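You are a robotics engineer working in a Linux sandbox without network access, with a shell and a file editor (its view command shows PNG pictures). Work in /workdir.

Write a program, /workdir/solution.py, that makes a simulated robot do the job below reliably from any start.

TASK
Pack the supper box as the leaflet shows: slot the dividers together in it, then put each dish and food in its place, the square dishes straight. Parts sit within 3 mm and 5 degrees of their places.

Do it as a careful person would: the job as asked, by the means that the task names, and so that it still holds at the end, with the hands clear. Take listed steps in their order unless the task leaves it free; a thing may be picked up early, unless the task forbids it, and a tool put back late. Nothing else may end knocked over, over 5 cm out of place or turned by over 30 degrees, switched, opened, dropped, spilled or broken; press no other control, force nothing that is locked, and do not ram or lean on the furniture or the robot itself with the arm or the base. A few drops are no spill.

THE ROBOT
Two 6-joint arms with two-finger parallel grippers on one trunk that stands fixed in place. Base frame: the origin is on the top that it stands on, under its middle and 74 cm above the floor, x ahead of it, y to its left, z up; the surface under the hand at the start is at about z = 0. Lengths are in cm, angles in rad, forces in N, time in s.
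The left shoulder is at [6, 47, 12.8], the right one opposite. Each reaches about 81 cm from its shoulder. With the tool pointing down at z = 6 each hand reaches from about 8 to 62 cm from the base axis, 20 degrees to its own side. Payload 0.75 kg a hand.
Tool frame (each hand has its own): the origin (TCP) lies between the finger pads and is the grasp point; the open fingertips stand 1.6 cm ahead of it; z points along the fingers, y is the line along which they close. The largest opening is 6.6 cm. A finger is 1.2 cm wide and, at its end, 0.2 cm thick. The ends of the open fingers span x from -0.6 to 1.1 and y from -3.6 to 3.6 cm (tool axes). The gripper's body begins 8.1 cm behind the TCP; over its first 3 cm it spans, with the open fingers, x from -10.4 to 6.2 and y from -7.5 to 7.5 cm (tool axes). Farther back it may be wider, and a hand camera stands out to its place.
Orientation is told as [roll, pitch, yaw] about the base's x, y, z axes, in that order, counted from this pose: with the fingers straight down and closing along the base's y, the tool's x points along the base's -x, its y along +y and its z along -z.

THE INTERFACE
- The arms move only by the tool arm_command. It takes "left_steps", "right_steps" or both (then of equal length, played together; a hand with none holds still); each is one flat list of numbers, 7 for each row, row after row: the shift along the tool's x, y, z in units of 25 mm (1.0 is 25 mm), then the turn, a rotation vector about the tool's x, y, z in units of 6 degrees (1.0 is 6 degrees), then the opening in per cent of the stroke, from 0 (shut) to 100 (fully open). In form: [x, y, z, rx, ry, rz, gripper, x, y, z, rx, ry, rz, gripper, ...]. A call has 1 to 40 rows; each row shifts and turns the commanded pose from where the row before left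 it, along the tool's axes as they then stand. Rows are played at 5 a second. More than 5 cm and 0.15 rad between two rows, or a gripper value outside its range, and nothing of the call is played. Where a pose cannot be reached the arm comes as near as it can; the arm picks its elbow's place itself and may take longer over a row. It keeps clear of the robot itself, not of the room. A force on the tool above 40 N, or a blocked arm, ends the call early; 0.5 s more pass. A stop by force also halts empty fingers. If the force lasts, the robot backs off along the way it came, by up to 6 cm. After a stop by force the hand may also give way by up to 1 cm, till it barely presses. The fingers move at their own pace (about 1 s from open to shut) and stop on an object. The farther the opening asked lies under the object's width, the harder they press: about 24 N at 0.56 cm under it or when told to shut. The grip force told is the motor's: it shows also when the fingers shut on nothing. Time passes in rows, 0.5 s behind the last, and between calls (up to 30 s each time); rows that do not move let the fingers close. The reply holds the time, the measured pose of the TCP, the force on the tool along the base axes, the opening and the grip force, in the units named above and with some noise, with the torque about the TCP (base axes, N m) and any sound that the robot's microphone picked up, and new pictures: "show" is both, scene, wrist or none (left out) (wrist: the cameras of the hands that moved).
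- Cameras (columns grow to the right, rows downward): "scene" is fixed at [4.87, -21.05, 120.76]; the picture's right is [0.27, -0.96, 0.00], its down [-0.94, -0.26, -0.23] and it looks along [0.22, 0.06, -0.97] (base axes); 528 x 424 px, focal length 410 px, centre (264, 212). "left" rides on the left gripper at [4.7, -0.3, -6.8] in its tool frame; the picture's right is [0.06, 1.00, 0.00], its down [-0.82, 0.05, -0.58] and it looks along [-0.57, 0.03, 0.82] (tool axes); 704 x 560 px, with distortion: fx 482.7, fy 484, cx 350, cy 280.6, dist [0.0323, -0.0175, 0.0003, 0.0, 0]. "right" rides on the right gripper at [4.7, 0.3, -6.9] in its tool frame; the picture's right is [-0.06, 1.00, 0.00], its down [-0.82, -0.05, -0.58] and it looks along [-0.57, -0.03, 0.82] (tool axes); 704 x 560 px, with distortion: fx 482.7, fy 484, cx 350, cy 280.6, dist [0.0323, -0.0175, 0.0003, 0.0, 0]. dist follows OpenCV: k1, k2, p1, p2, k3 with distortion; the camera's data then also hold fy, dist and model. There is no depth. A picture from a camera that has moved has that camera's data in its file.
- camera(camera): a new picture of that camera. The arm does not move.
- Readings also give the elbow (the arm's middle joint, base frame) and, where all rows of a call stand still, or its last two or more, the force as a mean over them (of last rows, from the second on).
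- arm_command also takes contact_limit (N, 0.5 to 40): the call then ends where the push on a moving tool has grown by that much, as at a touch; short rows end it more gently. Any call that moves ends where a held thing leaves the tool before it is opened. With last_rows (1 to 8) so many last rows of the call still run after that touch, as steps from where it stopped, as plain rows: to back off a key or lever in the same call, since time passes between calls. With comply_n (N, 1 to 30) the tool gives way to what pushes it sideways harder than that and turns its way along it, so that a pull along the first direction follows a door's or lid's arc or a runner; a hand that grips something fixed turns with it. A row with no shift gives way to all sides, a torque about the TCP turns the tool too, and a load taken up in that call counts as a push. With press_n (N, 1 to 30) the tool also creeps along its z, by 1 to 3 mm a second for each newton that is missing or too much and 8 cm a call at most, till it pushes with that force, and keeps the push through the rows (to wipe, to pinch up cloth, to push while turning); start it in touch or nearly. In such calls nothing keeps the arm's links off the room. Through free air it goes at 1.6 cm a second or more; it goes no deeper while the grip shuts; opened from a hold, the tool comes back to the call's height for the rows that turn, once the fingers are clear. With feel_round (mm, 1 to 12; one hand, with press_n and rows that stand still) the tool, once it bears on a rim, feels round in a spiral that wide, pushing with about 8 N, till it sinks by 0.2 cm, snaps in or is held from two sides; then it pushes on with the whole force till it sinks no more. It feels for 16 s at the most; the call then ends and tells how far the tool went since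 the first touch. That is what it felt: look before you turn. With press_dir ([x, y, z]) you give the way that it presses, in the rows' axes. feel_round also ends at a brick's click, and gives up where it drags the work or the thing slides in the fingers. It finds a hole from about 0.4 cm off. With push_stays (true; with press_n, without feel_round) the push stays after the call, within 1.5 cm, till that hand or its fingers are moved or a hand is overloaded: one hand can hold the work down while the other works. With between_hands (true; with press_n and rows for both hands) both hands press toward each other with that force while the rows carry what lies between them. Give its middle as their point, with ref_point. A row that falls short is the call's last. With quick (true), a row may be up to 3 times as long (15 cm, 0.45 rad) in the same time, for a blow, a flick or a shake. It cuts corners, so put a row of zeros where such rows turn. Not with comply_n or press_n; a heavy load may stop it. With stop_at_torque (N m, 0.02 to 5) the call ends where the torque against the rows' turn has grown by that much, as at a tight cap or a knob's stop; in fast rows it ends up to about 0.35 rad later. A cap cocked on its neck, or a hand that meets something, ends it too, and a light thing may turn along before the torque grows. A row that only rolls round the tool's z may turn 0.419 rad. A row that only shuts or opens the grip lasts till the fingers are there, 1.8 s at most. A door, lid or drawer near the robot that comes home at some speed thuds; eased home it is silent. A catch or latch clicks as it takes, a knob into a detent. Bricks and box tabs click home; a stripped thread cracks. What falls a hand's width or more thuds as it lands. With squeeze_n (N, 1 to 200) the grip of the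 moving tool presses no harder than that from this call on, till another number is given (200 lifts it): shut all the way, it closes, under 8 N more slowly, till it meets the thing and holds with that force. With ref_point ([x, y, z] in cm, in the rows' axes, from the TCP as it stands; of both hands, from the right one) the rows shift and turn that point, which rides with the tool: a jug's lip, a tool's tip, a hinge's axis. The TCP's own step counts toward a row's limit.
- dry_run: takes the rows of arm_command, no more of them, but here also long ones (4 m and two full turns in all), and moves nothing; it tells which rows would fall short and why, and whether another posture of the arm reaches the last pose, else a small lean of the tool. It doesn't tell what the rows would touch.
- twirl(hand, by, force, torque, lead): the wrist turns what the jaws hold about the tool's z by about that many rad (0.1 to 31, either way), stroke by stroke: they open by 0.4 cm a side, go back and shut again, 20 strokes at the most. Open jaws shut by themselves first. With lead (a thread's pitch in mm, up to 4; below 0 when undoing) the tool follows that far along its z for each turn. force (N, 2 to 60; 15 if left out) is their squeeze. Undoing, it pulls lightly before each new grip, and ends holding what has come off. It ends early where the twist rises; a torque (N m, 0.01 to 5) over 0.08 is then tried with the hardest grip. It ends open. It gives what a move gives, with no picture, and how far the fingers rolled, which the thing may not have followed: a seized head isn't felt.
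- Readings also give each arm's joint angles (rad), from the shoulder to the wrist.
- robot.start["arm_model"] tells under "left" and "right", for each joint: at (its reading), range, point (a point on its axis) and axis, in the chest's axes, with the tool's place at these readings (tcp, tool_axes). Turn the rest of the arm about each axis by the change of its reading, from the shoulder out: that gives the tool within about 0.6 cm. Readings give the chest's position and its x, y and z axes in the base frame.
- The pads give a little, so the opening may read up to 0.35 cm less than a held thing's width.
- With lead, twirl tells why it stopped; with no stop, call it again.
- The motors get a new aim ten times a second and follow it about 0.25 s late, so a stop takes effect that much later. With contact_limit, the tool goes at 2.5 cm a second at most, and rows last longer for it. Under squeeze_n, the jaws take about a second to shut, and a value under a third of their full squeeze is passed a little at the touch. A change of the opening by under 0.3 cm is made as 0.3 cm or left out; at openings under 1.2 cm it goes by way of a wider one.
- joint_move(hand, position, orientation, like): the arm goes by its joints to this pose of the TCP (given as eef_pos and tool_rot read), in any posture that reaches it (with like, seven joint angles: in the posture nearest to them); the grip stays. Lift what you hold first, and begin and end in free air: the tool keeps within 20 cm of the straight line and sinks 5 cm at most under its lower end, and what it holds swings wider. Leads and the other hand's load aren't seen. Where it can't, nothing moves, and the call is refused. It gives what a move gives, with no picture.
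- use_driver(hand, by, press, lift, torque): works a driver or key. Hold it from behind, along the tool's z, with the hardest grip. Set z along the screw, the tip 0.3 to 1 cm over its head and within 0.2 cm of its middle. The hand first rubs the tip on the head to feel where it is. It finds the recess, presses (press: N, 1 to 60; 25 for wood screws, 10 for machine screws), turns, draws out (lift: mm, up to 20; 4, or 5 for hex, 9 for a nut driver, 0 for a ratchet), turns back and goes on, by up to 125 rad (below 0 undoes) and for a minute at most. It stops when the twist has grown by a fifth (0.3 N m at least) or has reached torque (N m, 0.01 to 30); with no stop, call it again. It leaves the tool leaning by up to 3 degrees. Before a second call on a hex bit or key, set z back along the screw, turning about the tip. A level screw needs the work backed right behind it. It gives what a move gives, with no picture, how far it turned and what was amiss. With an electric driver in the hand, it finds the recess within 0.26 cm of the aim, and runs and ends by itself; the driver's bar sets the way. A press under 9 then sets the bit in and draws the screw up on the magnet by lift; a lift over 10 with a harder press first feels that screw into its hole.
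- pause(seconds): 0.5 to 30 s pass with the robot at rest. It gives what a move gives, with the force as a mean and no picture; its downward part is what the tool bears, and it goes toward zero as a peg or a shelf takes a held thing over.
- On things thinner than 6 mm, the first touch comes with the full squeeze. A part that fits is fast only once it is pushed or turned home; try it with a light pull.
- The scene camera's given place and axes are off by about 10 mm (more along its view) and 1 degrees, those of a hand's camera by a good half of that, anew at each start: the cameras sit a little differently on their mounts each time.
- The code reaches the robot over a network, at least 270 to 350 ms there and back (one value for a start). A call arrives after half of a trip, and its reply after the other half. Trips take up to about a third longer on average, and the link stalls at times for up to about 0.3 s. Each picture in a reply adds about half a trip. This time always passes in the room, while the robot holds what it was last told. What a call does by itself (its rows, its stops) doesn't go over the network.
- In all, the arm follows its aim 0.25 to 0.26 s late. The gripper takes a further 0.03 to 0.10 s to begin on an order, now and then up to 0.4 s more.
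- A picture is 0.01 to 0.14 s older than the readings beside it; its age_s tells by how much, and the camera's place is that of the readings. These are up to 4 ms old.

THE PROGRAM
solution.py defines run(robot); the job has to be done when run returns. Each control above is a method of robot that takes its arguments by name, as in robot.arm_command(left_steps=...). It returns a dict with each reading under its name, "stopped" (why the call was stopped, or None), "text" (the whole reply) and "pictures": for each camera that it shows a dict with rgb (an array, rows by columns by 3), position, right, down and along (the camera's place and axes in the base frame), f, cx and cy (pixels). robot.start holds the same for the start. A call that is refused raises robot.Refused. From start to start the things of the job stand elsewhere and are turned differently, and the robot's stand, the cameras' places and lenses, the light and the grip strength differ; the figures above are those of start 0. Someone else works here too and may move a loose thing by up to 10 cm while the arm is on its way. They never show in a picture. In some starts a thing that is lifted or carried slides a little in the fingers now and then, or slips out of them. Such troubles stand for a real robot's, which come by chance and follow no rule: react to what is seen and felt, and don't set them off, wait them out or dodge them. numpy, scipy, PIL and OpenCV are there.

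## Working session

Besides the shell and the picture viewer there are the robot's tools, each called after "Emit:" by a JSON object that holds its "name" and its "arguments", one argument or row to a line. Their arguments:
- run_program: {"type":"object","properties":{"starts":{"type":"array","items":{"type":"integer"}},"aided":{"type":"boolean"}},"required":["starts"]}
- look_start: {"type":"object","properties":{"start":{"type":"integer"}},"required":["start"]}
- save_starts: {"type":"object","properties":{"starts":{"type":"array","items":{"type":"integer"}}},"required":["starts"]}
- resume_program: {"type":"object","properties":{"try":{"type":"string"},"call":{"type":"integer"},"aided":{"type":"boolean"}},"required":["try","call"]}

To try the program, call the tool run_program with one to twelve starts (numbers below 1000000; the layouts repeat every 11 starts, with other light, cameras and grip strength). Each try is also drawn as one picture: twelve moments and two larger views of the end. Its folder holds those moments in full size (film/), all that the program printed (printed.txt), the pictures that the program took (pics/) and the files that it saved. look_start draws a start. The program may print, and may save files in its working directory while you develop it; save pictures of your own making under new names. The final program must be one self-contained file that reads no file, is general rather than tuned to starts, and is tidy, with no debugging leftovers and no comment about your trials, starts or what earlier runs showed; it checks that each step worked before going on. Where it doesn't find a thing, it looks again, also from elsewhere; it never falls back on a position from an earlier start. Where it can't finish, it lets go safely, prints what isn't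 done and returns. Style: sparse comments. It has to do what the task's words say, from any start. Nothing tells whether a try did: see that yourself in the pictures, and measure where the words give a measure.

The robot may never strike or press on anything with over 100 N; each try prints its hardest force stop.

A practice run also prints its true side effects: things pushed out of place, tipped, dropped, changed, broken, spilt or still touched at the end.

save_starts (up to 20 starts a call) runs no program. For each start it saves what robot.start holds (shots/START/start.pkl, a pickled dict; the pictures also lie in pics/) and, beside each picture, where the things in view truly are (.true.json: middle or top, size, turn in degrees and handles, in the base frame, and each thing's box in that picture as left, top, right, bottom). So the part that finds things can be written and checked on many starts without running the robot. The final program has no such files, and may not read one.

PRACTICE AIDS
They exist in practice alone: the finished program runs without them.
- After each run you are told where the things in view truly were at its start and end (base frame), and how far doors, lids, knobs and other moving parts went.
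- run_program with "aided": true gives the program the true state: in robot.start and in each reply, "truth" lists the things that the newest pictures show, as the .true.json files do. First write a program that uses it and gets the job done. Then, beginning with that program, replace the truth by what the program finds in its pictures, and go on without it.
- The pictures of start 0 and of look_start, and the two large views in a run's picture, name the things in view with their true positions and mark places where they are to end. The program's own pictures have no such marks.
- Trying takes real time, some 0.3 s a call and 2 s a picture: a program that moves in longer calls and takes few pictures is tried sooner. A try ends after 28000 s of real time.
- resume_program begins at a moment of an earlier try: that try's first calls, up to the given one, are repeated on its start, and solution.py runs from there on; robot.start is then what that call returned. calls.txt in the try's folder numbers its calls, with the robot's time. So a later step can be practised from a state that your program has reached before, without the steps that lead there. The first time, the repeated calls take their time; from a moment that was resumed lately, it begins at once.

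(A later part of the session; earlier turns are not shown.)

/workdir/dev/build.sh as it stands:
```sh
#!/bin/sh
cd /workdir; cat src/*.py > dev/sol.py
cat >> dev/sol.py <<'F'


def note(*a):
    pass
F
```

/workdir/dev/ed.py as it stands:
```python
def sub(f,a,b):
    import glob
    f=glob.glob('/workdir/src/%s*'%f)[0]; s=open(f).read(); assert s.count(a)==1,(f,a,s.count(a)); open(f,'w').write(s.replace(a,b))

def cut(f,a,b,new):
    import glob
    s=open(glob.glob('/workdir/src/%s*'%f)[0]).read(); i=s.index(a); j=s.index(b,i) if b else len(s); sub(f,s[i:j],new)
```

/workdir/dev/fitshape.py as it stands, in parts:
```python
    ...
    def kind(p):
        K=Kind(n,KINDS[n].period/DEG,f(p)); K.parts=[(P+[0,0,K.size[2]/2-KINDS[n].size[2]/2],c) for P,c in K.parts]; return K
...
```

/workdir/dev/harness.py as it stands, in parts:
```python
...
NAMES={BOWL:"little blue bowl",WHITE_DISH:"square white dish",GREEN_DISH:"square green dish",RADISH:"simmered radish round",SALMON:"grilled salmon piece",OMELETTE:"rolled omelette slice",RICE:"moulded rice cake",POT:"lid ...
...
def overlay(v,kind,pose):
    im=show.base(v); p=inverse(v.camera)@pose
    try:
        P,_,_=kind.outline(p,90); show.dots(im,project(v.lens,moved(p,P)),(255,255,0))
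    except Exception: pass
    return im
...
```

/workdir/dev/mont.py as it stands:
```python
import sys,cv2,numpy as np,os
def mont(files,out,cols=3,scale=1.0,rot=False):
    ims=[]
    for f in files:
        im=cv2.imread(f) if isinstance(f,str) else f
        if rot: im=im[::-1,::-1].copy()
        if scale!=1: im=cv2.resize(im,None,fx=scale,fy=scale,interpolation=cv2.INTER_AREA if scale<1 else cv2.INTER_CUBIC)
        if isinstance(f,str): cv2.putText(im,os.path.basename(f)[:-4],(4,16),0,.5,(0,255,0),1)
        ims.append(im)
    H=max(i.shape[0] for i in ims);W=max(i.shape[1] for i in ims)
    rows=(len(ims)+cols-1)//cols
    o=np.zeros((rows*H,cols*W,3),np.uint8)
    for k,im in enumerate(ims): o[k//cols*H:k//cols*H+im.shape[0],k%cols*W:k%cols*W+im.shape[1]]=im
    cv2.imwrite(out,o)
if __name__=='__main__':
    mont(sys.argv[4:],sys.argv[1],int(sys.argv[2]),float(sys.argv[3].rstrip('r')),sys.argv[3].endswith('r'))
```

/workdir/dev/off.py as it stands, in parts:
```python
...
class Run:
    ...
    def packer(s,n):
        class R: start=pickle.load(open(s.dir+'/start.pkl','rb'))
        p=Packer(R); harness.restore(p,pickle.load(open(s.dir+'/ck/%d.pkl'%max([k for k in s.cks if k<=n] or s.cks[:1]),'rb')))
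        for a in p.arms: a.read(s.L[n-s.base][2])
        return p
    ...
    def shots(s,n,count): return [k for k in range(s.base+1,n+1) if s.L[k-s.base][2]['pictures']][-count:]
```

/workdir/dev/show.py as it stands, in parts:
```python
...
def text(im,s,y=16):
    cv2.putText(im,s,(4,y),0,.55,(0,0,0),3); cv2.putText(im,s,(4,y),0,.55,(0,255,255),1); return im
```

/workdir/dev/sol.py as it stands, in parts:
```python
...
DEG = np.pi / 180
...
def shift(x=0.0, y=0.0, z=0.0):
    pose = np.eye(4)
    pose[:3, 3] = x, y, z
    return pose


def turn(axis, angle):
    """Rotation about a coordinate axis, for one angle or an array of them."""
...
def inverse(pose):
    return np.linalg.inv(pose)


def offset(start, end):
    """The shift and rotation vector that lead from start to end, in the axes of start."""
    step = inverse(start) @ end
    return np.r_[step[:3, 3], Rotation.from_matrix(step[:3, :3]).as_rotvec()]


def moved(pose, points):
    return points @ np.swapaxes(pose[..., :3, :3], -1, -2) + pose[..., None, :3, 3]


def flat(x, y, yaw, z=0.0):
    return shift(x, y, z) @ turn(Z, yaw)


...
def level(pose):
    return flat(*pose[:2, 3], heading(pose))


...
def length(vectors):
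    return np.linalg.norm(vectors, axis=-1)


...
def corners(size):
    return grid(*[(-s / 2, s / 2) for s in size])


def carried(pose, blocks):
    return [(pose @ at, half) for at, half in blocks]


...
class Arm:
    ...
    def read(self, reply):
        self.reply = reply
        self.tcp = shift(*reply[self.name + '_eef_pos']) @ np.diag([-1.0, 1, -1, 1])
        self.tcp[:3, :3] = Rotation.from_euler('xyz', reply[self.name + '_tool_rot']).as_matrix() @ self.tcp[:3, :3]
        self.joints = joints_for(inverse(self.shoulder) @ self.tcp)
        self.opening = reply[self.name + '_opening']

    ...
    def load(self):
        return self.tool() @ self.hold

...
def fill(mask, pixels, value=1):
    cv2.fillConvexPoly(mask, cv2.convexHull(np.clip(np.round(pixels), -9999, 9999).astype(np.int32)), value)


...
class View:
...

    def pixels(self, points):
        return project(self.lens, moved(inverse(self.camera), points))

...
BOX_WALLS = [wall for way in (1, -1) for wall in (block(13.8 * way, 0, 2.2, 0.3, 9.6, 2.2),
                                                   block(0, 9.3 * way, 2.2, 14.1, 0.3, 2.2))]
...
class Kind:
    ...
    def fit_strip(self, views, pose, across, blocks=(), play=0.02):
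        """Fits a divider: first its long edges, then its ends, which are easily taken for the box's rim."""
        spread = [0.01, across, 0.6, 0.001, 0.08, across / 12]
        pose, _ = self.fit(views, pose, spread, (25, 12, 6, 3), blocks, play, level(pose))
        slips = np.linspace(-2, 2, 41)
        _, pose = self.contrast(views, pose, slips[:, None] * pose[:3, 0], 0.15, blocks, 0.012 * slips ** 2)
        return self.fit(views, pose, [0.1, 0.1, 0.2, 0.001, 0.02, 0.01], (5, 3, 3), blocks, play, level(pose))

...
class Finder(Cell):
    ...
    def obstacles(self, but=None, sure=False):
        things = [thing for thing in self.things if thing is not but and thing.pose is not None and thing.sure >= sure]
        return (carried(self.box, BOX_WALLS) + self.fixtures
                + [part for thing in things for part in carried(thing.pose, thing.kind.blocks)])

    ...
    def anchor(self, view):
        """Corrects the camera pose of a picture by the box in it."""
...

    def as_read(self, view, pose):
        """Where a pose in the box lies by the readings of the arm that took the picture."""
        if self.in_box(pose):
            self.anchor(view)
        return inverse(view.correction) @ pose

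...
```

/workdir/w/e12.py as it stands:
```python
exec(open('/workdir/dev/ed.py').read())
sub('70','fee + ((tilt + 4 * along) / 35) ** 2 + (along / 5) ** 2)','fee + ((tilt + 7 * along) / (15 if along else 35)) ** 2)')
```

```bash
cd /workdir; cat > w/ins2.py <<'E'
exec(open('/workdir/dev/off.py').read())
import re
np.set_printoptions(precision=2,suppress=True,linewidth=200)
for name in sorted(glob.glob('/workdir/runs/%s_start*'%sys.argv[1])):
    R=Run(os.path.basename(name)); lines=open(name+'/log.txt').read().split('\n')
    for i,l in enumerate(lines):
        w=l.split()
        if len(w)>3 and w[3]=='ends':
            h=max(j for j in range(i) if lines[j].split()[3]=='hover'); wa=max(j for j in range(h) if lines[j].split()[3]=='watch'); sh=[j for j in range(h,i) if lines[j].split()[3]=='shaken'][0]
            ch=lines[max(j for j in range(h) if lines[j].split()[3]=='deliver')].split()
            n0,n1=int(lines[h].split()[0]),int(w[0]); p=R.packer(n0); arm=[a for a in p.arms if a.held][0]
            pr=[lines[j] for j in range(sh,i) if lines[j].split()[3]=='press']
            print(name[-2:],n0,ch[4],ch[6],'tilt%+.0f'%(np.arcsin(inverse(arm.hold)[0,2])/DEG),'TRUE',lines[wa].split('TRUE')[-1],'| sh',' '.join(lines[sh].split()[4:]),'| pr',len(pr),' '.join(pr[-1].split()[4:]) if pr else '','| ends',' '.join(w[4:]),lines[i-1].split('TRUE')[-1])
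E
python3 w/ins2.py 025 | sed 's/\[ /[/g; s/ \]/]/g'
```

```text
33 156 long left tilt+40 TRUE  d[-0.08 -0.05 -0.11] y-0.4 t1 | sh [-0.11 0.11 -0.01] -2.60 4.20 -3.90 | pr 4 14 [-0.09 0.04 -0.92] 2.10 -4.40 11.40 | ends [[-0.09 0.1 3.05] [-0.12 0.01 1.97]]  d[0.03 -0.07 -0.01] y0.2 t3
33 241 short right tilt-15 TRUE  d[-0.12 0.07 0.03] y-0.2 t0 | sh [0.17 0.03 0.19] -1.30 -2.50 2.10 | pr 4 22 [0.04 0. -0.1] 1.20 -0.30 19.60 | ends [[0.32 0. 2.98] [0.3 0.15 3.89]]  d[-0.03 0.11 -0.04] y-0.5 t3
34 143 long left tilt+15 TRUE  d[0.08 -0.02 -0.09] y0.2 t1 | sh [-0.01 0.05 0.07] -3.00 4.20 -0.10 | pr 5 14 [0.01 0.07 -0.89] 2.10 -2.60 14.30 | ends [[0.13 0.11 1.33] [0.05 0.16 3.38]]  d[-0.05 -0.12 0.05] y-0.1 t4
34 257 short left tilt-40 TRUE  d[-0.01 0.09 -0.06] y-0.1 t0 | sh [0.04 -0.07 0.1] -4.00 8.30 -0.90 | pr 4 14 [-0.02 0.12 -1.] 2.70 -2.70 7.90 | ends [[0.22 -0.16 1.78] [0.18 -0.13 2.95]]  d[-0.1 0.03 -0.06] y-0.1 t3
34 340 short left tilt-0 TRUE  d[-0.04 -0.05 0.05] y0.2 t0 | sh [0.02 -0.09 0.28] 3.70 -4.70 1.20 | pr 6 14 [-0.03 0.15 -1.05] 0.20 -0.10 11.40 | ends [[-0.64 -0.02 2.6] [-0.64 -0.13 2.37]]  d[0.6 0.1 -0.08] y0.4 t1
35 141 long right tilt-15 TRUE  d[-0.06 -0.1 -0.05] y0.1 t0 | sh [-0.07 -0.21 0.22] 0.80 4.00 -0.20 | pr 4 22 [0.03 -0.01 -0.14] 1.00 0.00 16.60 | ends [[-0.11 -0.4 3.63] [-0.11 -0.41 3.6]]  d[-0.06 -0.13 -0.02] y0.0 t1
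35 167 long right tilt-16 TRUE  d[0.03 -0.07 -0.03] y-0.3 t1 | sh [-0.01 -0.03 0.22] 1.50 3.60 0.10 | pr 5 14 [-0.04 -0.16 -0.95] 0.30 -0.70 10.80 | ends [[-0.03 0.09 2.53] [-0.03 0.05 2.58]]  d[0.03 -0.07 0.04] y0.1 t1
35 281 short right tilt+15 TRUE  d[-0.14 0.06 -0.07] y-1.1 t0 | sh [0.06 0.03 0.15] -1.10 -6.60 4.30 | pr 6 22 [-0.02 -0.11 -0.68] 0.20 -1.50 22.90 | ends [[-0.06 0.15 3.71] [-0.12 0.08 2.23]]  d[-0.13 -0.02 -0.06] y-0.8 t5
36 129 long left tilt+40 TRUE  d[-0.01 -0.1 -0.05] y-0.4 t1 | sh [-0.08 -0.12 0.15] 0.50 -8.20 0.10 | pr 5 18 [-0.07 0.08 -1.24] 1.80 -3.90 8.80 | ends [[0.07 0.07 2.19] [0.06 0.01 1.78]]  d[-0.09 -0.04 0.02] y0.1 t1
36 201 short left tilt+50 TRUE  d[-0.01 -0. -0.04] y-0.2 t1 | sh [-0.12 0.03 0.14] -2.20 2.90 -0.80 | pr 5 14 [-0.08 -0.01 -1.12] 3.00 -5.40 9.50 | ends [[-0.19 -0.01 2.68] [-0.2 -0.1 1.96]]  d[0.05 -0.02 -0.02] y0.3 t2
36 270 short left tilt+30 TRUE  d[0.02 -0.05 -0.08] y-0.1 t0 | sh [0.04 -0.06 0.02] -2.10 2.70 -2.70 | pr 5 14 [0.03 -0.03 -0.85] 2.30 -4.40 14.60 | ends [[0.54 0.05 2.67] [0.54 0.01 2.32]]  d[-0.59 0.02 0.01] y0.1 t1
37 122 long left tilt+30 TRUE  d[-0.04 -0.07 0.07] y0.1 t1 | sh [-0.14 -0.17 -0.] 1.30 -9.30 -1.30 | pr 5 18 [0.03 0.07 -0.89] 2.80 -6.60 11.40 | ends [[-0.04 0.02 2.98] [-0.06 0.08 1.94]]  d[-0.02 -0.03 0.04] y-0.1 t2
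37 221 short left tilt+40 TRUE  d[-0.71 0.03 -0.04] y-0.1 t0 | sh [0.13 -0.01 0.56] -3.00 5.00 0.20 | pr 6 18 [-0.12 0.13 -1.57] 3.20 -6.20 13.00 | ends [[0.41 -0.07 3.78] [0.12 -0.03 0.6]]  d[-1.38 -0.05 0.24] y-0.1 t10
38 123 long left tilt-30 TRUE  d[-0.05 0.04 -0.01] y0.0 t1 | sh [0. -0.08 0.12] 3.40 -6.40 0.30 | pr 4 14 [-0.17 0.38 -1.77] 1.90 -4.90 4.40 | ends [[-0.54 -0.06 1.62] [-0.55 0.02 2.03]]  d[0.57 0.02 -0.02] y-0.2 t1
38 193 short right tilt-40 TRUE  d[-0.08 -0.11 0.04] y-0.2 t0 | sh [-0.01 -0.05 0.22] 0.80 2.40 -0.30 | pr 5 14 [-0.17 -0.1 -1.08] -2.80 -0.90 12.30 | ends [[-0.04 -0.07 3.47] [-0.14 0.06 1.63]]  d[-0.02 -0.07 0.06] y0.5 t6
38 267 short right tilt-40 TRUE  d[0.04 -0.08 -0.01] y0.3 t0 | sh [-0.02 -0.02 0.09] -0.50 2.30 -0.90 | pr 3 14 [-0.05 -0.12 -0.73] 1.50 2.00 5.30 | ends [[0.13 0.09 2.26] [0.11 0.16 3.]]  d[0.07 -0.12 -0.03] y-0.2 t3
39 126 long left tilt+30 TRUE  d[0.08 0.02 -0.06] y-0.1 t0 | sh [0. 0.04 -0.04] -1.60 2.90 0.90 | pr 3 14 [-0.12 0.19 -1.32] 2.70 -7.10 5.50 | ends [[-0.42 0.82 1.87] [-0.44 -0.08 1.68]]  d[0.53 -0.37 0.23] y1.9 t2
39 246 short right tilt-15 TRUE  d[-0.03 -0.09 -0.02] y-0.1 t0 | sh [-0.05 -0.06 0.1] 2.30 3.70 0.50 | pr 4 22 [-0.02 -0.07 -0.22] -2.20 -1.90 21.50 | ends [[-0.11 -0.07 3.36] [-0.11 -0.07 3.33]]  d[0.05 -0.08 -0.04] y0.0 t0
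39 319 short left tilt-15 TRUE  d[0.12 0.03 -0.] y0.4 t0 | sh [-0.02 -0.04 0.05] -2.10 5.70 -1.80 | pr 4 14 [0.01 0.01 -0.93] 1.50 -3.10 9.90 | ends [[0.01 0.07 2.39] [0.01 -0.06 2.37]]  d[0.04 0.06 -0.08] y0.4 t0
40 177 long left tilt+30 TRUE  d[-0.08 -0.05 -0.03] y-0.1 t0 | sh [0.15 -0.08 0.3] -2.80 4.80 -1.00 | pr 4 22 [0.02 -0.04 -0.18] 1.40 -0.20 21.20 | ends [[0.24 -0.01 3.07] [0.22 0.14 4.11]]  d[0.03 -0.01 0.01] y0.7 t2
41 128 long left tilt-0 TRUE  d[0.07 0.06 0.05] y-0.1 t1 | sh [0. -0.11 -0.04] -1.80 4.20 -1.00 | pr 5 14 [0.01 -0. -0.92] 1.50 -4.50 8.10 | ends [[0. -0.22 2.12] [0. -0.09 2.46]]  d[0.12 0.17 0.01] y-0.3 t1
41 202 short left tilt+0 TRUE  d[0.08 -0.02 0.] y0.9 t0 | sh [0.03 -0.02 0.16] -1.30 1.90 1.90 | pr 4 14 [0.04 0.17 -0.99] 1.20 0.00 9.90 | ends [[0.02 0.08 2.09] [-0. 0.09 2.91]]  d[0.13 -0.02 -0.] y-0.0 t3
41 280 short left tilt+0 TRUE  d[0.09 0.04 0.] y-0.4 t0 | sh [0.25 -0.03 0.13] -0.60 1.60 1.20 | pr 6 22 [-0.04 0.02 -0.64] -0.40 -1.10 16.90 | ends [[0.64 0.04 1.84] [0.52 -0.12 3.93]]  d[0.08 0.02 -0.07] y0.5 t7
42 126 long left tilt+15 TRUE  d[-0.06 -0.09 -0.04] y0.2 t0 | sh [0.04 -0.05 0.19] 3.30 -5.20 -1.00 | pr 3 14 [-0.08 0.16 -0.82] 2.70 -2.70 6.20 | ends [[0.04 0.06 2.92] [0.02 0.11 2.09]]  d[-0.08 -0.07 -0.] y-0.1 t1
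42 206 short left tilt+0 TRUE  d[0.08 0. 0.05] y1.1 t0 | sh [0.16 0.02 0.24] -2.80 5.30 -2.30 | pr 4 22 [0.04 0.01 -0.16] -1.90 2.90 17.70 | ends [[0.23 -0.19 2.96] [0.2 0.21 3.95]]  d[0.26 0.16 0.05] y-0.3 t3
42 488 short left tilt-15 TRUE  d[-0.06 0.06 -0.02] y0.8 t0 | sh [-0.02 -0.09 0.35] 4.50 -5.10 0.30 | pr 6 18 [-0.09 0.14 -1.2] 1.10 -3.60 11.60 | ends [[0.09 0.05 2.8] [0.08 0.13 2.26]]  d[-0.05 0.01 -0.03] y-0.3 t2
43 140 long left tilt+40 TRUE  d[-0.06 0.06 -0.31] y0.0 t1 | sh [0.12 -0.08 0.38] 2.10 -8.00 -1.20 | pr 5 18 [0.06 0.09 -1.45] 3.60 -6.70 11.30 | ends [[0.46 0.13 3.18] [0.36 0.03 0.85]]  d[-0.57 -0.08 -0.01] y0.2 t5
43 229 short right tilt-15 TRUE  d[-0.07 0.09 0.01] y0.1 t1 | sh [-0.01 -0.11 0.06] 4.00 3.80 -0.40 | pr 4 14 [-0.06 -0. -1.01] 0.80 1.10 10.00 | ends [[-0.04 -0.08 2.39] [-0.04 -0.01 2.32]]  d[-0.02 0.01 0.04] y-0.2 t1
43 325 short left tilt+40 TRUE  d[0.07 0.03 -0.13] y0.1 t0 | sh [-0.01 0.21 0.7] -2.80 4.90 -0.50 | pr 4 14 [-0.12 0.13 -1.36] -1.20 2.30 8.80 | ends [[-0.12 0.04 2.66] [-0.12 0.06 2.49]]  d[0.08 0.05 -0.07] y-0.1 t0
```

```bash
cd /workdir; awk '$1>=186 && $1<=264' runs/025_start37/log.txt | grep -v " press \| settle " | cut -c1-170; echo; awk '$1>=210 && $1<=281' runs/025_start35/log.txt | grep -v " press \| settle \| anchor " | cut -c1-200 | head -30
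```

```text
188 t456 r548 hover [[ 0.05 -0. 4.4 ] [ 0.05 0.02 4.35]] [0.2 0.11 0.2 ]
192 t464 r558 anchor 0.97 130 [0.06 0.01 0.11] [ 0.16 -0.06 0.03]
192 t464 r558 anchor 0.94 169 [-0.05 0.09 0.11] [ 0.1 -0.04 0.2 ]
192 t464 r559 watch short divider 0.71 <30.56 -12.59 6.80 y-110.0 t0.1> [ 0.71 -0.01 0.03] [-0. -0.17 0.07] TRUE d[-0.64 0.02 -0.1 ] y-0.2 t0
196 t471 r566 hover [[-0. -0.02 4.3 ] [-0. 0.04 4.29]] [0.71 0.02 0.05]
200 t478 r577 anchor 0.96 182 [0.01 0.05 0.1 ] [0.06 0. 0.08]
200 t478 r577 anchor 0.94 180 [-0.01 0.04 0.05] [ 0.06 -0.1 0.11]
200 t478 r577 watch short divider 0.73 <30.88 -11.55 6.85 y-110.4 t0.5> [-0.32 -0.05 0.16] [-0.1 0.43 -0.41] TRUE d[-0.28 0.02 -0.05] y0.2 t0
204 t484 r584 hover [[ 0.02 -0.02 4.3 ] [ 0.02 0. 4.31]] [0.33 0.12 0.22]
208 t492 r595 anchor 0.96 194 [0.06 0.05 0.12] [ 0.09 -0.12 0.12]
208 t492 r595 anchor 0.94 135 [0.1 0.06 0.13] [ 0.19 0.05 -0.23]
208 t492 r595 watch short divider 0.83 <31.05 -11.49 6.47 y-109.9 t0.6> [-0.44 0.1 -0.23] [-0. -0.57 0.18] TRUE d[ 0.02 -0.05 -0.07] y-0.3 t0
213 t502 r606 hover [[ 0.04 0.01 4.25] [ 0.04 -0.01 4.27]] [0.43 0.12 0.32]
217 t511 r619 anchor 0.94 140 [0.11 0.03 0.1 ] [ 0.23 -0.13 0.02]
217 t511 r619 anchor 0.92 172 [-0.02 0.08 0.11] [ 0.11 -0.06 0.24]
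217 t511 r619 watch short divider 0.69 <30.43 -12.65 6.74 y-110.0 t0.1> [ 0.84 -0.1 0.08] [-0. 0.2 0.18] TRUE d[-0.71 0.03 -0.04] y-0.1 t0
221 t518 r627 hover [[ 0.07 -0.02 4.39] [ 0.07 -0.01 4.43]] [0.83 0.12 0.12]
222 t524 r634 shaken [ 0.13 -0.01 0.56] -3.00 5.00 0.20
233 t543 r664 anchor 0.96 185 [0.07 0.02 0.11] [0.1 0.02 0.05]
233 t543 r664 anchor 0.94 170 [-0.03 0.08 0.07] [0.07 0.03 0.14]
233 t543 r664 watch short divider 0.76 <30.57 -12.40 4.56 y-110.0 t10.3> [0.54 0.06 0.02] [-0. 10.41 -0.04] TRUE d[-1.38 -0.05 0.24] y-0.1 t10
233 t543 r664 ends [[ 0.41 -0.07 3.78] [ 0.12 -0.03 0.6 ]]
235 t546 r667 step short divider
240 t559 r678 anchor 0.94 187 [0.09 0.02 0.11] [0.17 0.01 0.17]
240 t559 r678 anchor 0.89 166 [0.18 0.03 0.18] [ 0.25 0.13 -0. ]
240 t559 r678 examine short divider 0.91 <31.07 -11.22 4.76 y-110.0 t10.1> TRUE d[-0.09 -0.11 0.04] y-0.1 t10
240 t559 r678 step short divider
240 t559 r678 miss short divider [-0.7 0.01 2.36] [ 0. 10.06 0.13] 0
240 t559 r678 choose short divider 4.84 1.65 right 0.00 [-0. 0. -0.2] 0.60 1.31
242 t563 r682 anchor 0.88 32 [-0.07 -0.16 -0.03] [ 0.03 -0.07 0.05]
244 t566 r684 take short divider 1.00 1.00 <31.03 -10.95 4.73 y-110.0 t10.2> [-0.08 -0.14 -0.01 0. 0. -0. ] TRUE d[ 0.16 -0.04 0.07] y-0.1 t10
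247 t572 r689 gripped 0.54 0.60 [0.02 0.09 0.12 0. 0. 0.01]
248 t575 r694 step short divider
248 t575 r694 deliver short divider right 0.95 0.32
255 t596 r732 anchor 0.35 150 [ 0.29 1.41 -0.16] [ 0.06 0.11 -0.69]
259 t608 r755 find_box 0.38 [-0.2 2.46 0. 0. 0. -0.04]
259 t608 r755 find_box 0.38 [4.58 5.84 0. 0. 0. 1.57]
264 t625 r784 find_box 0.39 [ 0.05 1.6 -0. -0. 0. -0.03]
264 t625 r784 find_box 0.50 [ 4.48 5.97 0. -0. 0. -1.6 ]
264 t625 r784 PRINT Packing the short divider: the box was not found again.

214 t546 r675 examine short divider 0.99 <38.86 18.32 2.48 y71.8 t0.3> TRUE d[ 0.03 -0.33 -0.08] y-0.8 t0
214 t546 r675 step short divider
218 t554 r683 examine short divider 1.00 <38.94 18.35 2.51 y71.8 t0.2> TRUE d[-0.02 -0.26 -0.11] y-0.8 t0
218 t554 r683 step short divider
218 t554 r683 miss short divider [ 33.2 -15.24 0.11] [ 0.19 -0.13 -15.22] 0
218 t554 r683 choose short divider 6.13 11.38 left 30.00 [-0.35 0. -0.11] 0.60 1.00
221 t562 r689 take short divider 1.00 1.00 <38.91 18.33 2.52 y71.7 t0.2> [-0.03 0.03 0.01 -0. 0. -0. ] TRUE d[ 0.01 -0.29 -0.12] y-0.8 t0
224 t568 r693 gripped 0.54 0.60 [-0.01 0.03 0.1 0.01 -0. 0. ]
225 t570 r697 PRINT Packing the short divider: the left arm was stopped (stopped in row 11 (left hand): the held thing left the tool; the commanded pose is now the measured one).
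226 t572 r698 step short divider
230 t580 r706 examine short divider 0.83 <38.78 18.10 1.96 y71.3 t0.1> TRUE d[ 0.02 -0.21 0.44] y-0.4 t0
230 t580 r706 step short divider
230 t580 r706 miss short divider [ 32.95 -15.08 -0.44] [ 0.02 0.05 -15.64] 0
230 t580 r706 choose short divider 8.39 14.56 left 30.00 [-0.35 0. -0.11] 0.60 1.00
233 t587 r712 take short divider 0.10 1.00 <38.77 18.10 1.96 y71.3 t0.1> [-0. 0.01 -0. -0. -0. -0. ] TRUE d[ 0.02 -0.22 0.44] y-0.3 t0
233 t587 r712 PRINT Packing the short divider: the short divider was not where it had been.
234 t589 r713 step short divider
238 t599 r721 examine short divider 0.98 <38.67 18.14 2.29 y71.3 t0.1> TRUE d[ 0.01 -0.33 0.11] y-0.3 t0
238 t599 r721 step short divider
238 t599 r721 miss short divider [ 32.98 -14.98 -0.11] [ 0.11 -0.08 -15.66] 0
238 t599 r721 choose short divider 13.33 inf left 40.00 [ 5.55 0. -0.04] 0.60 1.00
241 t608 r728 take short divider 1.00 1.00 <38.75 18.21 2.30 y71.4 t0.1> [ 0.09 -0.05 0. 0. 0. 0. ] TRUE d[-0.08 -0.28 0.1 ] y-0.4 t0
244 t614 r732 gripped 0.51 0.60 [ 0.08 -0.03 0.07 -0. 0.01 0.01]
245 t617 r736 step short divider
245 t617 r736 deliver short divider left 0.37 1.64
245 t617 r736 meeting 1.39 2.62 [28.18 -8.23 16.18] 6.25
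251 t638 r762 watch short divider 0.92 <28.19 -8.31 15.74 y140.9 t7.4> [-0.17 -0.05 -0.07] [-0.04 -0.57 0.49] TRUE d[-0.08 -0.02 0.36] y-0.9 t7
254 t644 r770 take short divider 0.96 1.00 <28.11 -8.41 15.72 y140.9 t5.0> [ 0.01 0.13 -0.01 0.06 -0. 0. ] TRUE d[-0.23 -0.13 0.38] y-1.0 t7
260 t654 r781 gripped 0.54 0.60 [ 0.03 -0.03 0.23 0. 0. 0. ]
262 t658 r786 step short divider
```

```bash
cd /workdir; python3 -c "
import cv2,numpy as np
a=[cv2.imread('runs/025_start37/ov/%s_watch.jpg'%n) for n in ('217','208')]
cv2.imwrite('w/v1.jpg',np.vstack(a))"; grep -h " watch .*divider" runs/025_*/log.txt | sed 's/.*watch \(long\|short\) divider \([0-9.]*\).*TRUE d\[ *\([-0-9.]*\) .*/\1 \2 \3/' | awk '{a=$3<0?-$3:$3; k=(a<0.1)?0:(a<0.2)?1:(a<0.4)?2:3; n[$1,k]++; s[$1,k]+=$2} END{for(t in n){split(t,u,SUBSEP); print u[1],u[2],n[t],s[t]/n[t]}}' | sort
```

```text
long 0 35 0.929714
long 1 4 0.825
long 2 2 0.845
long 3 4 0.795
short 0 50 0.9046
short 1 11 0.929091
short 2 3 0.763333
short 3 10 0.814
```

View /workdir/w/v1.jpg

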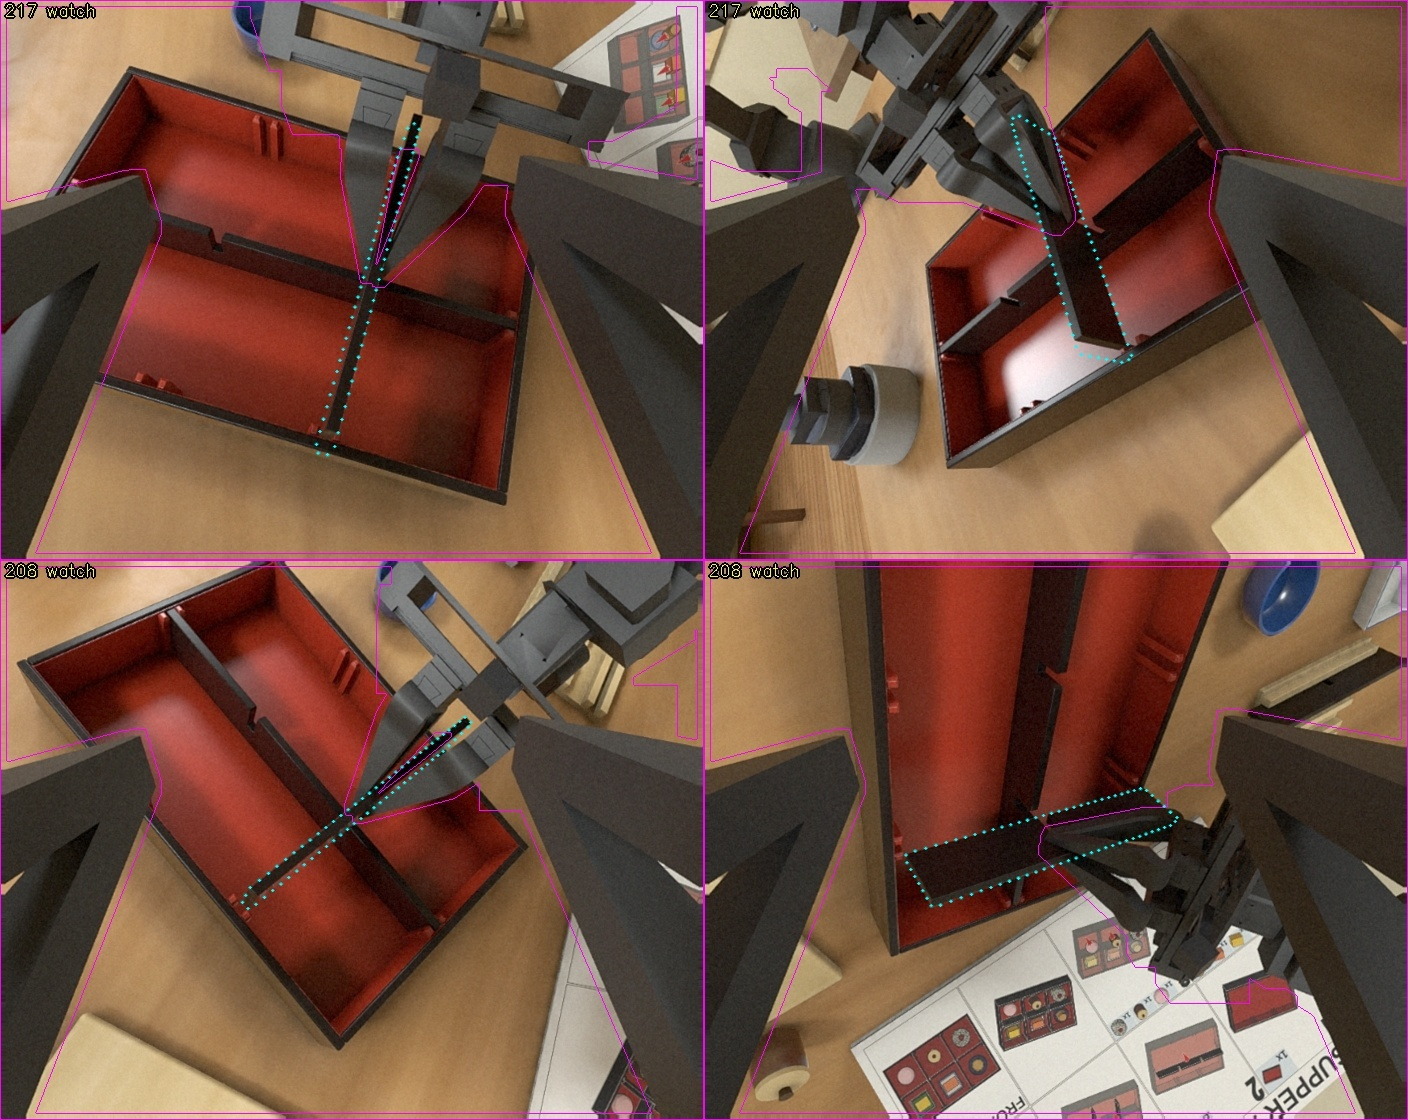

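```bash
cd /workdir; cat > w/e13.py <<'E'
exec(open('/workdir/dev/ed.py').read())
sub('30','''    def pixels(self, points):''','''    def cover(self, blocks):
        for pose, half in blocks:
            mask = np.zeros_like(self.hidden)
            fill(mask, self.pixels(moved(pose, corners(2 * half))))
            self.hidden |= cv2.dilate(mask, np.ones((5, 5), np.uint8))

    def pixels(self, points):''')
sub('70','''    def as_read(self, view, pose):''','''    def fit_divider(self, thing, views, pose, across, blocks):
        """Fits a divider at the box, leaving out what is as black as it: the rim, the outside and the other dividers."""
        for view in views:
            for at, half in carried(self.box, BOX_WALLS):
                outside = (view.camera - at)[:2, 3] @ (at - self.box)[:2, 3] > 0
                view.cover([(at, half) if outside else (shift(z=half[2] - 0.05) @ at, half * [1, 1, 0.02])])
            for other in self.things[:3]:
                if other is not thing and other.done:
                    view.cover(carried(other.pose, other.kind.blocks))
        return thing.kind.fit_strip(views, pose, across, blocks)

    def as_read(self, view, pose):''')
E
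python3 w/e13.py; sh dev/build.sh
cat > w/t6.py <<'E'
exec(open('/workdir/dev/off.py').read())
import copy
np.set_printoptions(precision=2,suppress=True,linewidth=200)
out=[]
for name in sys.argv[1:]:
    R=Run(name); lines=open(R.dir+'/log.txt').read().split('\n')
    for i,l in enumerate(lines):
        w=l.split()
        if len(w)>3 and w[3]=='watch' and lines[i-1].split()[3]=='anchor':
            n=int(w[0]); p=R.packer(n); arm=[a for a in p.arms if a.held][0]; th=arm.held
            r=R.L[n-R.base][2]; T=r['truth']; nm=harness.NAMES[th.kind]
            B=[t for t in T if t['name']=='lacquer supper box']; D=[t for t in T if t['name']==nm]
            if not B or not D: continue
            tb=flat(*B[0]['centre'][:2],B[0]['yaw']*DEG); tb=tb@turn(Z,np.pi*(tb[:2,0]@p.box[:2,0]<0)); M=p.box@inverse(tb)
            t=min(D,key=lambda t:length(moved(M,np.array([t['centre']]))[0]-arm.load()[:3,3])); tp=moved(M,np.array([t['centre']]))[0]
            try:
                vs=[R.view(p,k) for k in R.shots(n,2)]
                for v in vs: p.anchor(v)
            except Exception as e: continue
            out.append((name[-2:],n,p,th,vs,arm.load(),tp))
pickle.dump(len(out),open('/tmp/x','wb'))
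res=[]
for nm,n,p,th,vs,pose,tp in out:
    blocks=p.obstacles(th); row=[]
    for mode in (0,1):
        for sl in (-.7,0,.7):
            V=[copy.copy(v) for v in vs]
            for v in V: v.hidden=v.hidden.copy()
            st=pose@shift(sl)
            seen,share=p.fit_divider(th,V,st,.5,blocks) if mode else th.kind.fit_strip(V,st,.5,blocks)
            d=level(seen)[:3,:3].T@(tp-seen[:3,3]); row.append([*d,share])
    row=np.array(row); res.append(row)
    if np.abs(row[3:,:3]).max()>.25: print(nm,n,th.kind.name[:5],'old',row[:3,0],'new',row[3:,0],row[3:,1],row[3:,3],flush=True)
res=np.array(res); print(len(res),'out>.25',(np.abs(res[:,:,0])>.25).sum(0),'med',np.median(np.abs(res[:,[1,4],:3]),0).ravel(),'share',res[:,[1,4],3].mean(0),res[:,4,3].min())
E
(python3 w/t6.py 025_start3{3,4,5,6,7} & python3 w/t6.py 025_start3{8,9} 025_start4{0,1,2,3}; wait) 2>&1 | tail -40
```

```text
33 115 long  old [-1.06 -1.06 -1.06] new [-0.06 -0.11 -1.31] [-0.05 -0.04 -0.04] [0.87 0.89 0.81]
33 166 long  old [0.41 0.03 0.02] new [ 0.4  -0.29 -0.19] [-0.07 -0.06 -0.06] [0.94 0.96 0.96]
33 234 short old [ 0.75 -0.15 -0.18] new [-0.12 -0.16 -0.3 ] [-0.18  0.12  0.22] [0.76 0.96 0.94]
38 276 short old [0.09 0.06 0.07] new [ 0.05  0.01 -0.86] [-0.12 -0.15 -0.1 ] [0.95 0.93 0.81]
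34 226 short old [-0.08 -0.08 -0.08] new [-0.07 -0.07 -0.08] [0.22 0.23 0.29] [0.98 0.98 0.97]
34 241 short old [0.56 0.55 0.56] new [ 1.03 -0.11 -0.11] [0.07 0.06 0.06] [0.85 1.   0.99]
39 135 long  old [ 0.56  0.49 -0.05] new [ 0.56  0.51 -0.15] [-0.48 -0.34 -0.01] [0.77 0.69 0.88]
34 267 short old [ 0.46 -0.08 -0.09] new [ 0.67 -0.12 -0.15] [0.08 0.09 0.07] [0.94 0.96 0.94]
39 302 short old [0.13 0.11 0.1 ] new [ 0.51  0.1  -0.57] [-0.24  0.09  0.47] [0.75 1.   0.69]
34 322 short old [0.07 0.07 0.09] new [0.85 0.07 0.08] [-0.14 -0.1  -0.25] [0.87 0.94 0.87]
39 309 short old [ 0.8   0.01 -0.18] new [ 0.63 -0.   -0.04] [-0.23  0.03  0.07] [0.85 0.89 0.95]
39 329 short old [ 0.74  0.74 -0.1 ] new [ 0.4  -0.07 -0.62] [-0.1   0.1   0.31] [0.9  0.91 0.77]
34 352 short old [0.6  0.6  0.61] new [ 0.35 -0.03 -0.04] [ 0.03 -0.01  0.01] [0.94 0.93 0.94]
36 140 long  old [ 0.28 -0.09 -0.6 ] new [ 0.28  0.26 -0.44] [-0.04 -0.04 -0.03] [0.76 0.76 0.79]
36 189 short old [-0.74 -0.05 -1.29] new [-0.05 -0.78 -0.07] [-0.05 -0.05 -0.05] [0.95 0.88 0.94]
36 212 short old [ 0.05 -0.72 -2.  ] new [ 0.08  0.   -0.65] [-0.02 -0.03 -0.03] [0.96 0.97 0.96]
41 279 short old [ 0.13  0.03 -0.68] new [ 0.17  0.1  -0.48] [ 0.09  0.05 -0.16] [0.9  0.96 0.82]
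36 281 short old [-0.61 -0.61 -0.61] new [ 0.37  0.07 -0.03] [0.03 0.04 0.03] [0.84 0.91 0.98]
37 200 short old [ 0.28  0.05 -1.47] new [0.77 0.07 0.14] [0.33 0.27 0.38] [0.71 0.73 0.77]
37 233 short old [ 0.   -1.35 -1.37] new [ 0.   -0.02 -1.01] [-0.04 -0.04 -0.03] [0.8  0.79 0.77]
50 out>.25 [12  9 15  8  3  5] med [0.06 0.06 0.05 0.06 0.06 0.05] share [0.89 0.92] 0.7283950617283951
42 216 short old [ 0.26 -0.27 -0.28] new [0.29 0.3  0.31] [0.15 0.13 0.11] [0.91 0.9  0.88]
42 459 short old [ 0.36 -0.02 -0.03] new [ 0.16 -0.04 -0.51] [-0.1   0.09  0.42] [0.67 0.89 0.79]
42 474 short old [-0.04 -0.03 -0.13] new [-0.05 -0.05 -0.6 ] [0.11 0.11 0.98] [0.99 0.98 0.79]
42 500 short old [ 0.72 -0.06 -0.07] new [ 0.57 -0.06 -0.07] [0.09 0.07 0.07] [0.86 0.95 0.9 ]
43 137 long  old [ 0.72 -0.08 -0.08] new [ 0.71 -0.03 -0.06] [-0.09  0.05  0.05] [0.59 0.94 0.94]
43 151 long  old [ 0.37 -0.57 -0.57] new [ 0.35  0.36 -0.78] [-0.08 -0.08 -0.08] [0.86 0.88 0.89]
43 216 short old [ 0.01 -0.   -0.28] new [-0.02 -0.01 -0.27] [0.16 0.15 0.29] [0.82 0.81 0.77]
43 286 short old [ 0.21  0.25 -1.16] new [0.31 0.26 0.19] [0.24 0.15 0.15] [0.69 0.69 0.66]
43 335 short old [ 0.14  0.06 -1.07] new [ 0.24  0.01 -0.37] [-0.06  0.06  0.05] [0.7  0.77 0.76]
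64 out>.25 [10  8 11  9  4 10] med [0.07 0.05 0.04 0.07 0.07 0.05] share [0.9  0.93] 0.6853932584269663
```

```bash
cd /workdir; cat > w/t7.py <<'E'
exec(open('/workdir/dev/off.py').read())
np.set_printoptions(precision=2,suppress=True,linewidth=200)
ims=[]
for a in sys.argv[1:]:
    s,n,sl=a.split(':'); R=Run('025_start'+s); n=int(n); p=R.packer(n); arm=[a for a in p.arms if a.held][0]; th=arm.held
    vs=[R.view(p,k) for k in R.shots(n,2)]
    for v in vs: p.anchor(v)
    seen,share=p.fit_divider(th,vs,arm.load()@shift(float(sl)),.5,p.obstacles(th))
    print(a,share,offset(arm.load(),seen))
    for v in vs:
        im=harness.overlay(v,th.kind,seen); px=v.pixels(moved(seen,corners(th.kind.size))); c=np.clip(((px.min(0)+px.max(0))/2).astype(int),200,[504,360])
        ims.append(show.text(np.ascontiguousarray(im[c[1]-200:c[1]+200,c[0]-200:c[0]+200]),a))
mont(ims,'/workdir/w/v1.jpg',4)
E
python3 w/t7.py 36:189:0 34:241:-0.7 39:329:0.7 38:276:0.7 36:212:0.7 34:322:-0.7
```

```text
36:189:0 0.8791208791208791 [ 0.67  0.08  0.13  0.    0.02 -0.01]
34:241:-0.7 0.851063829787234 [-1.06 -0.11 -0.04 -0.    0.01 -0.01]
39:329:0.7 0.7659574468085106 [ 0.55 -0.3  -0.17 -0.    0.04 -0.05]
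38:276:0.7 0.8095238095238095 [ 0.87  0.06  0.22  0.   -0.04 -0.  ]
36:212:0.7 0.9594594594594594 [ 0.6   0.12  0.13  0.    0.05 -0.01]
34:322:-0.7 0.8688524590163934 [-0.7   0.17 -0.11  0.   -0.01  0.  ]
```

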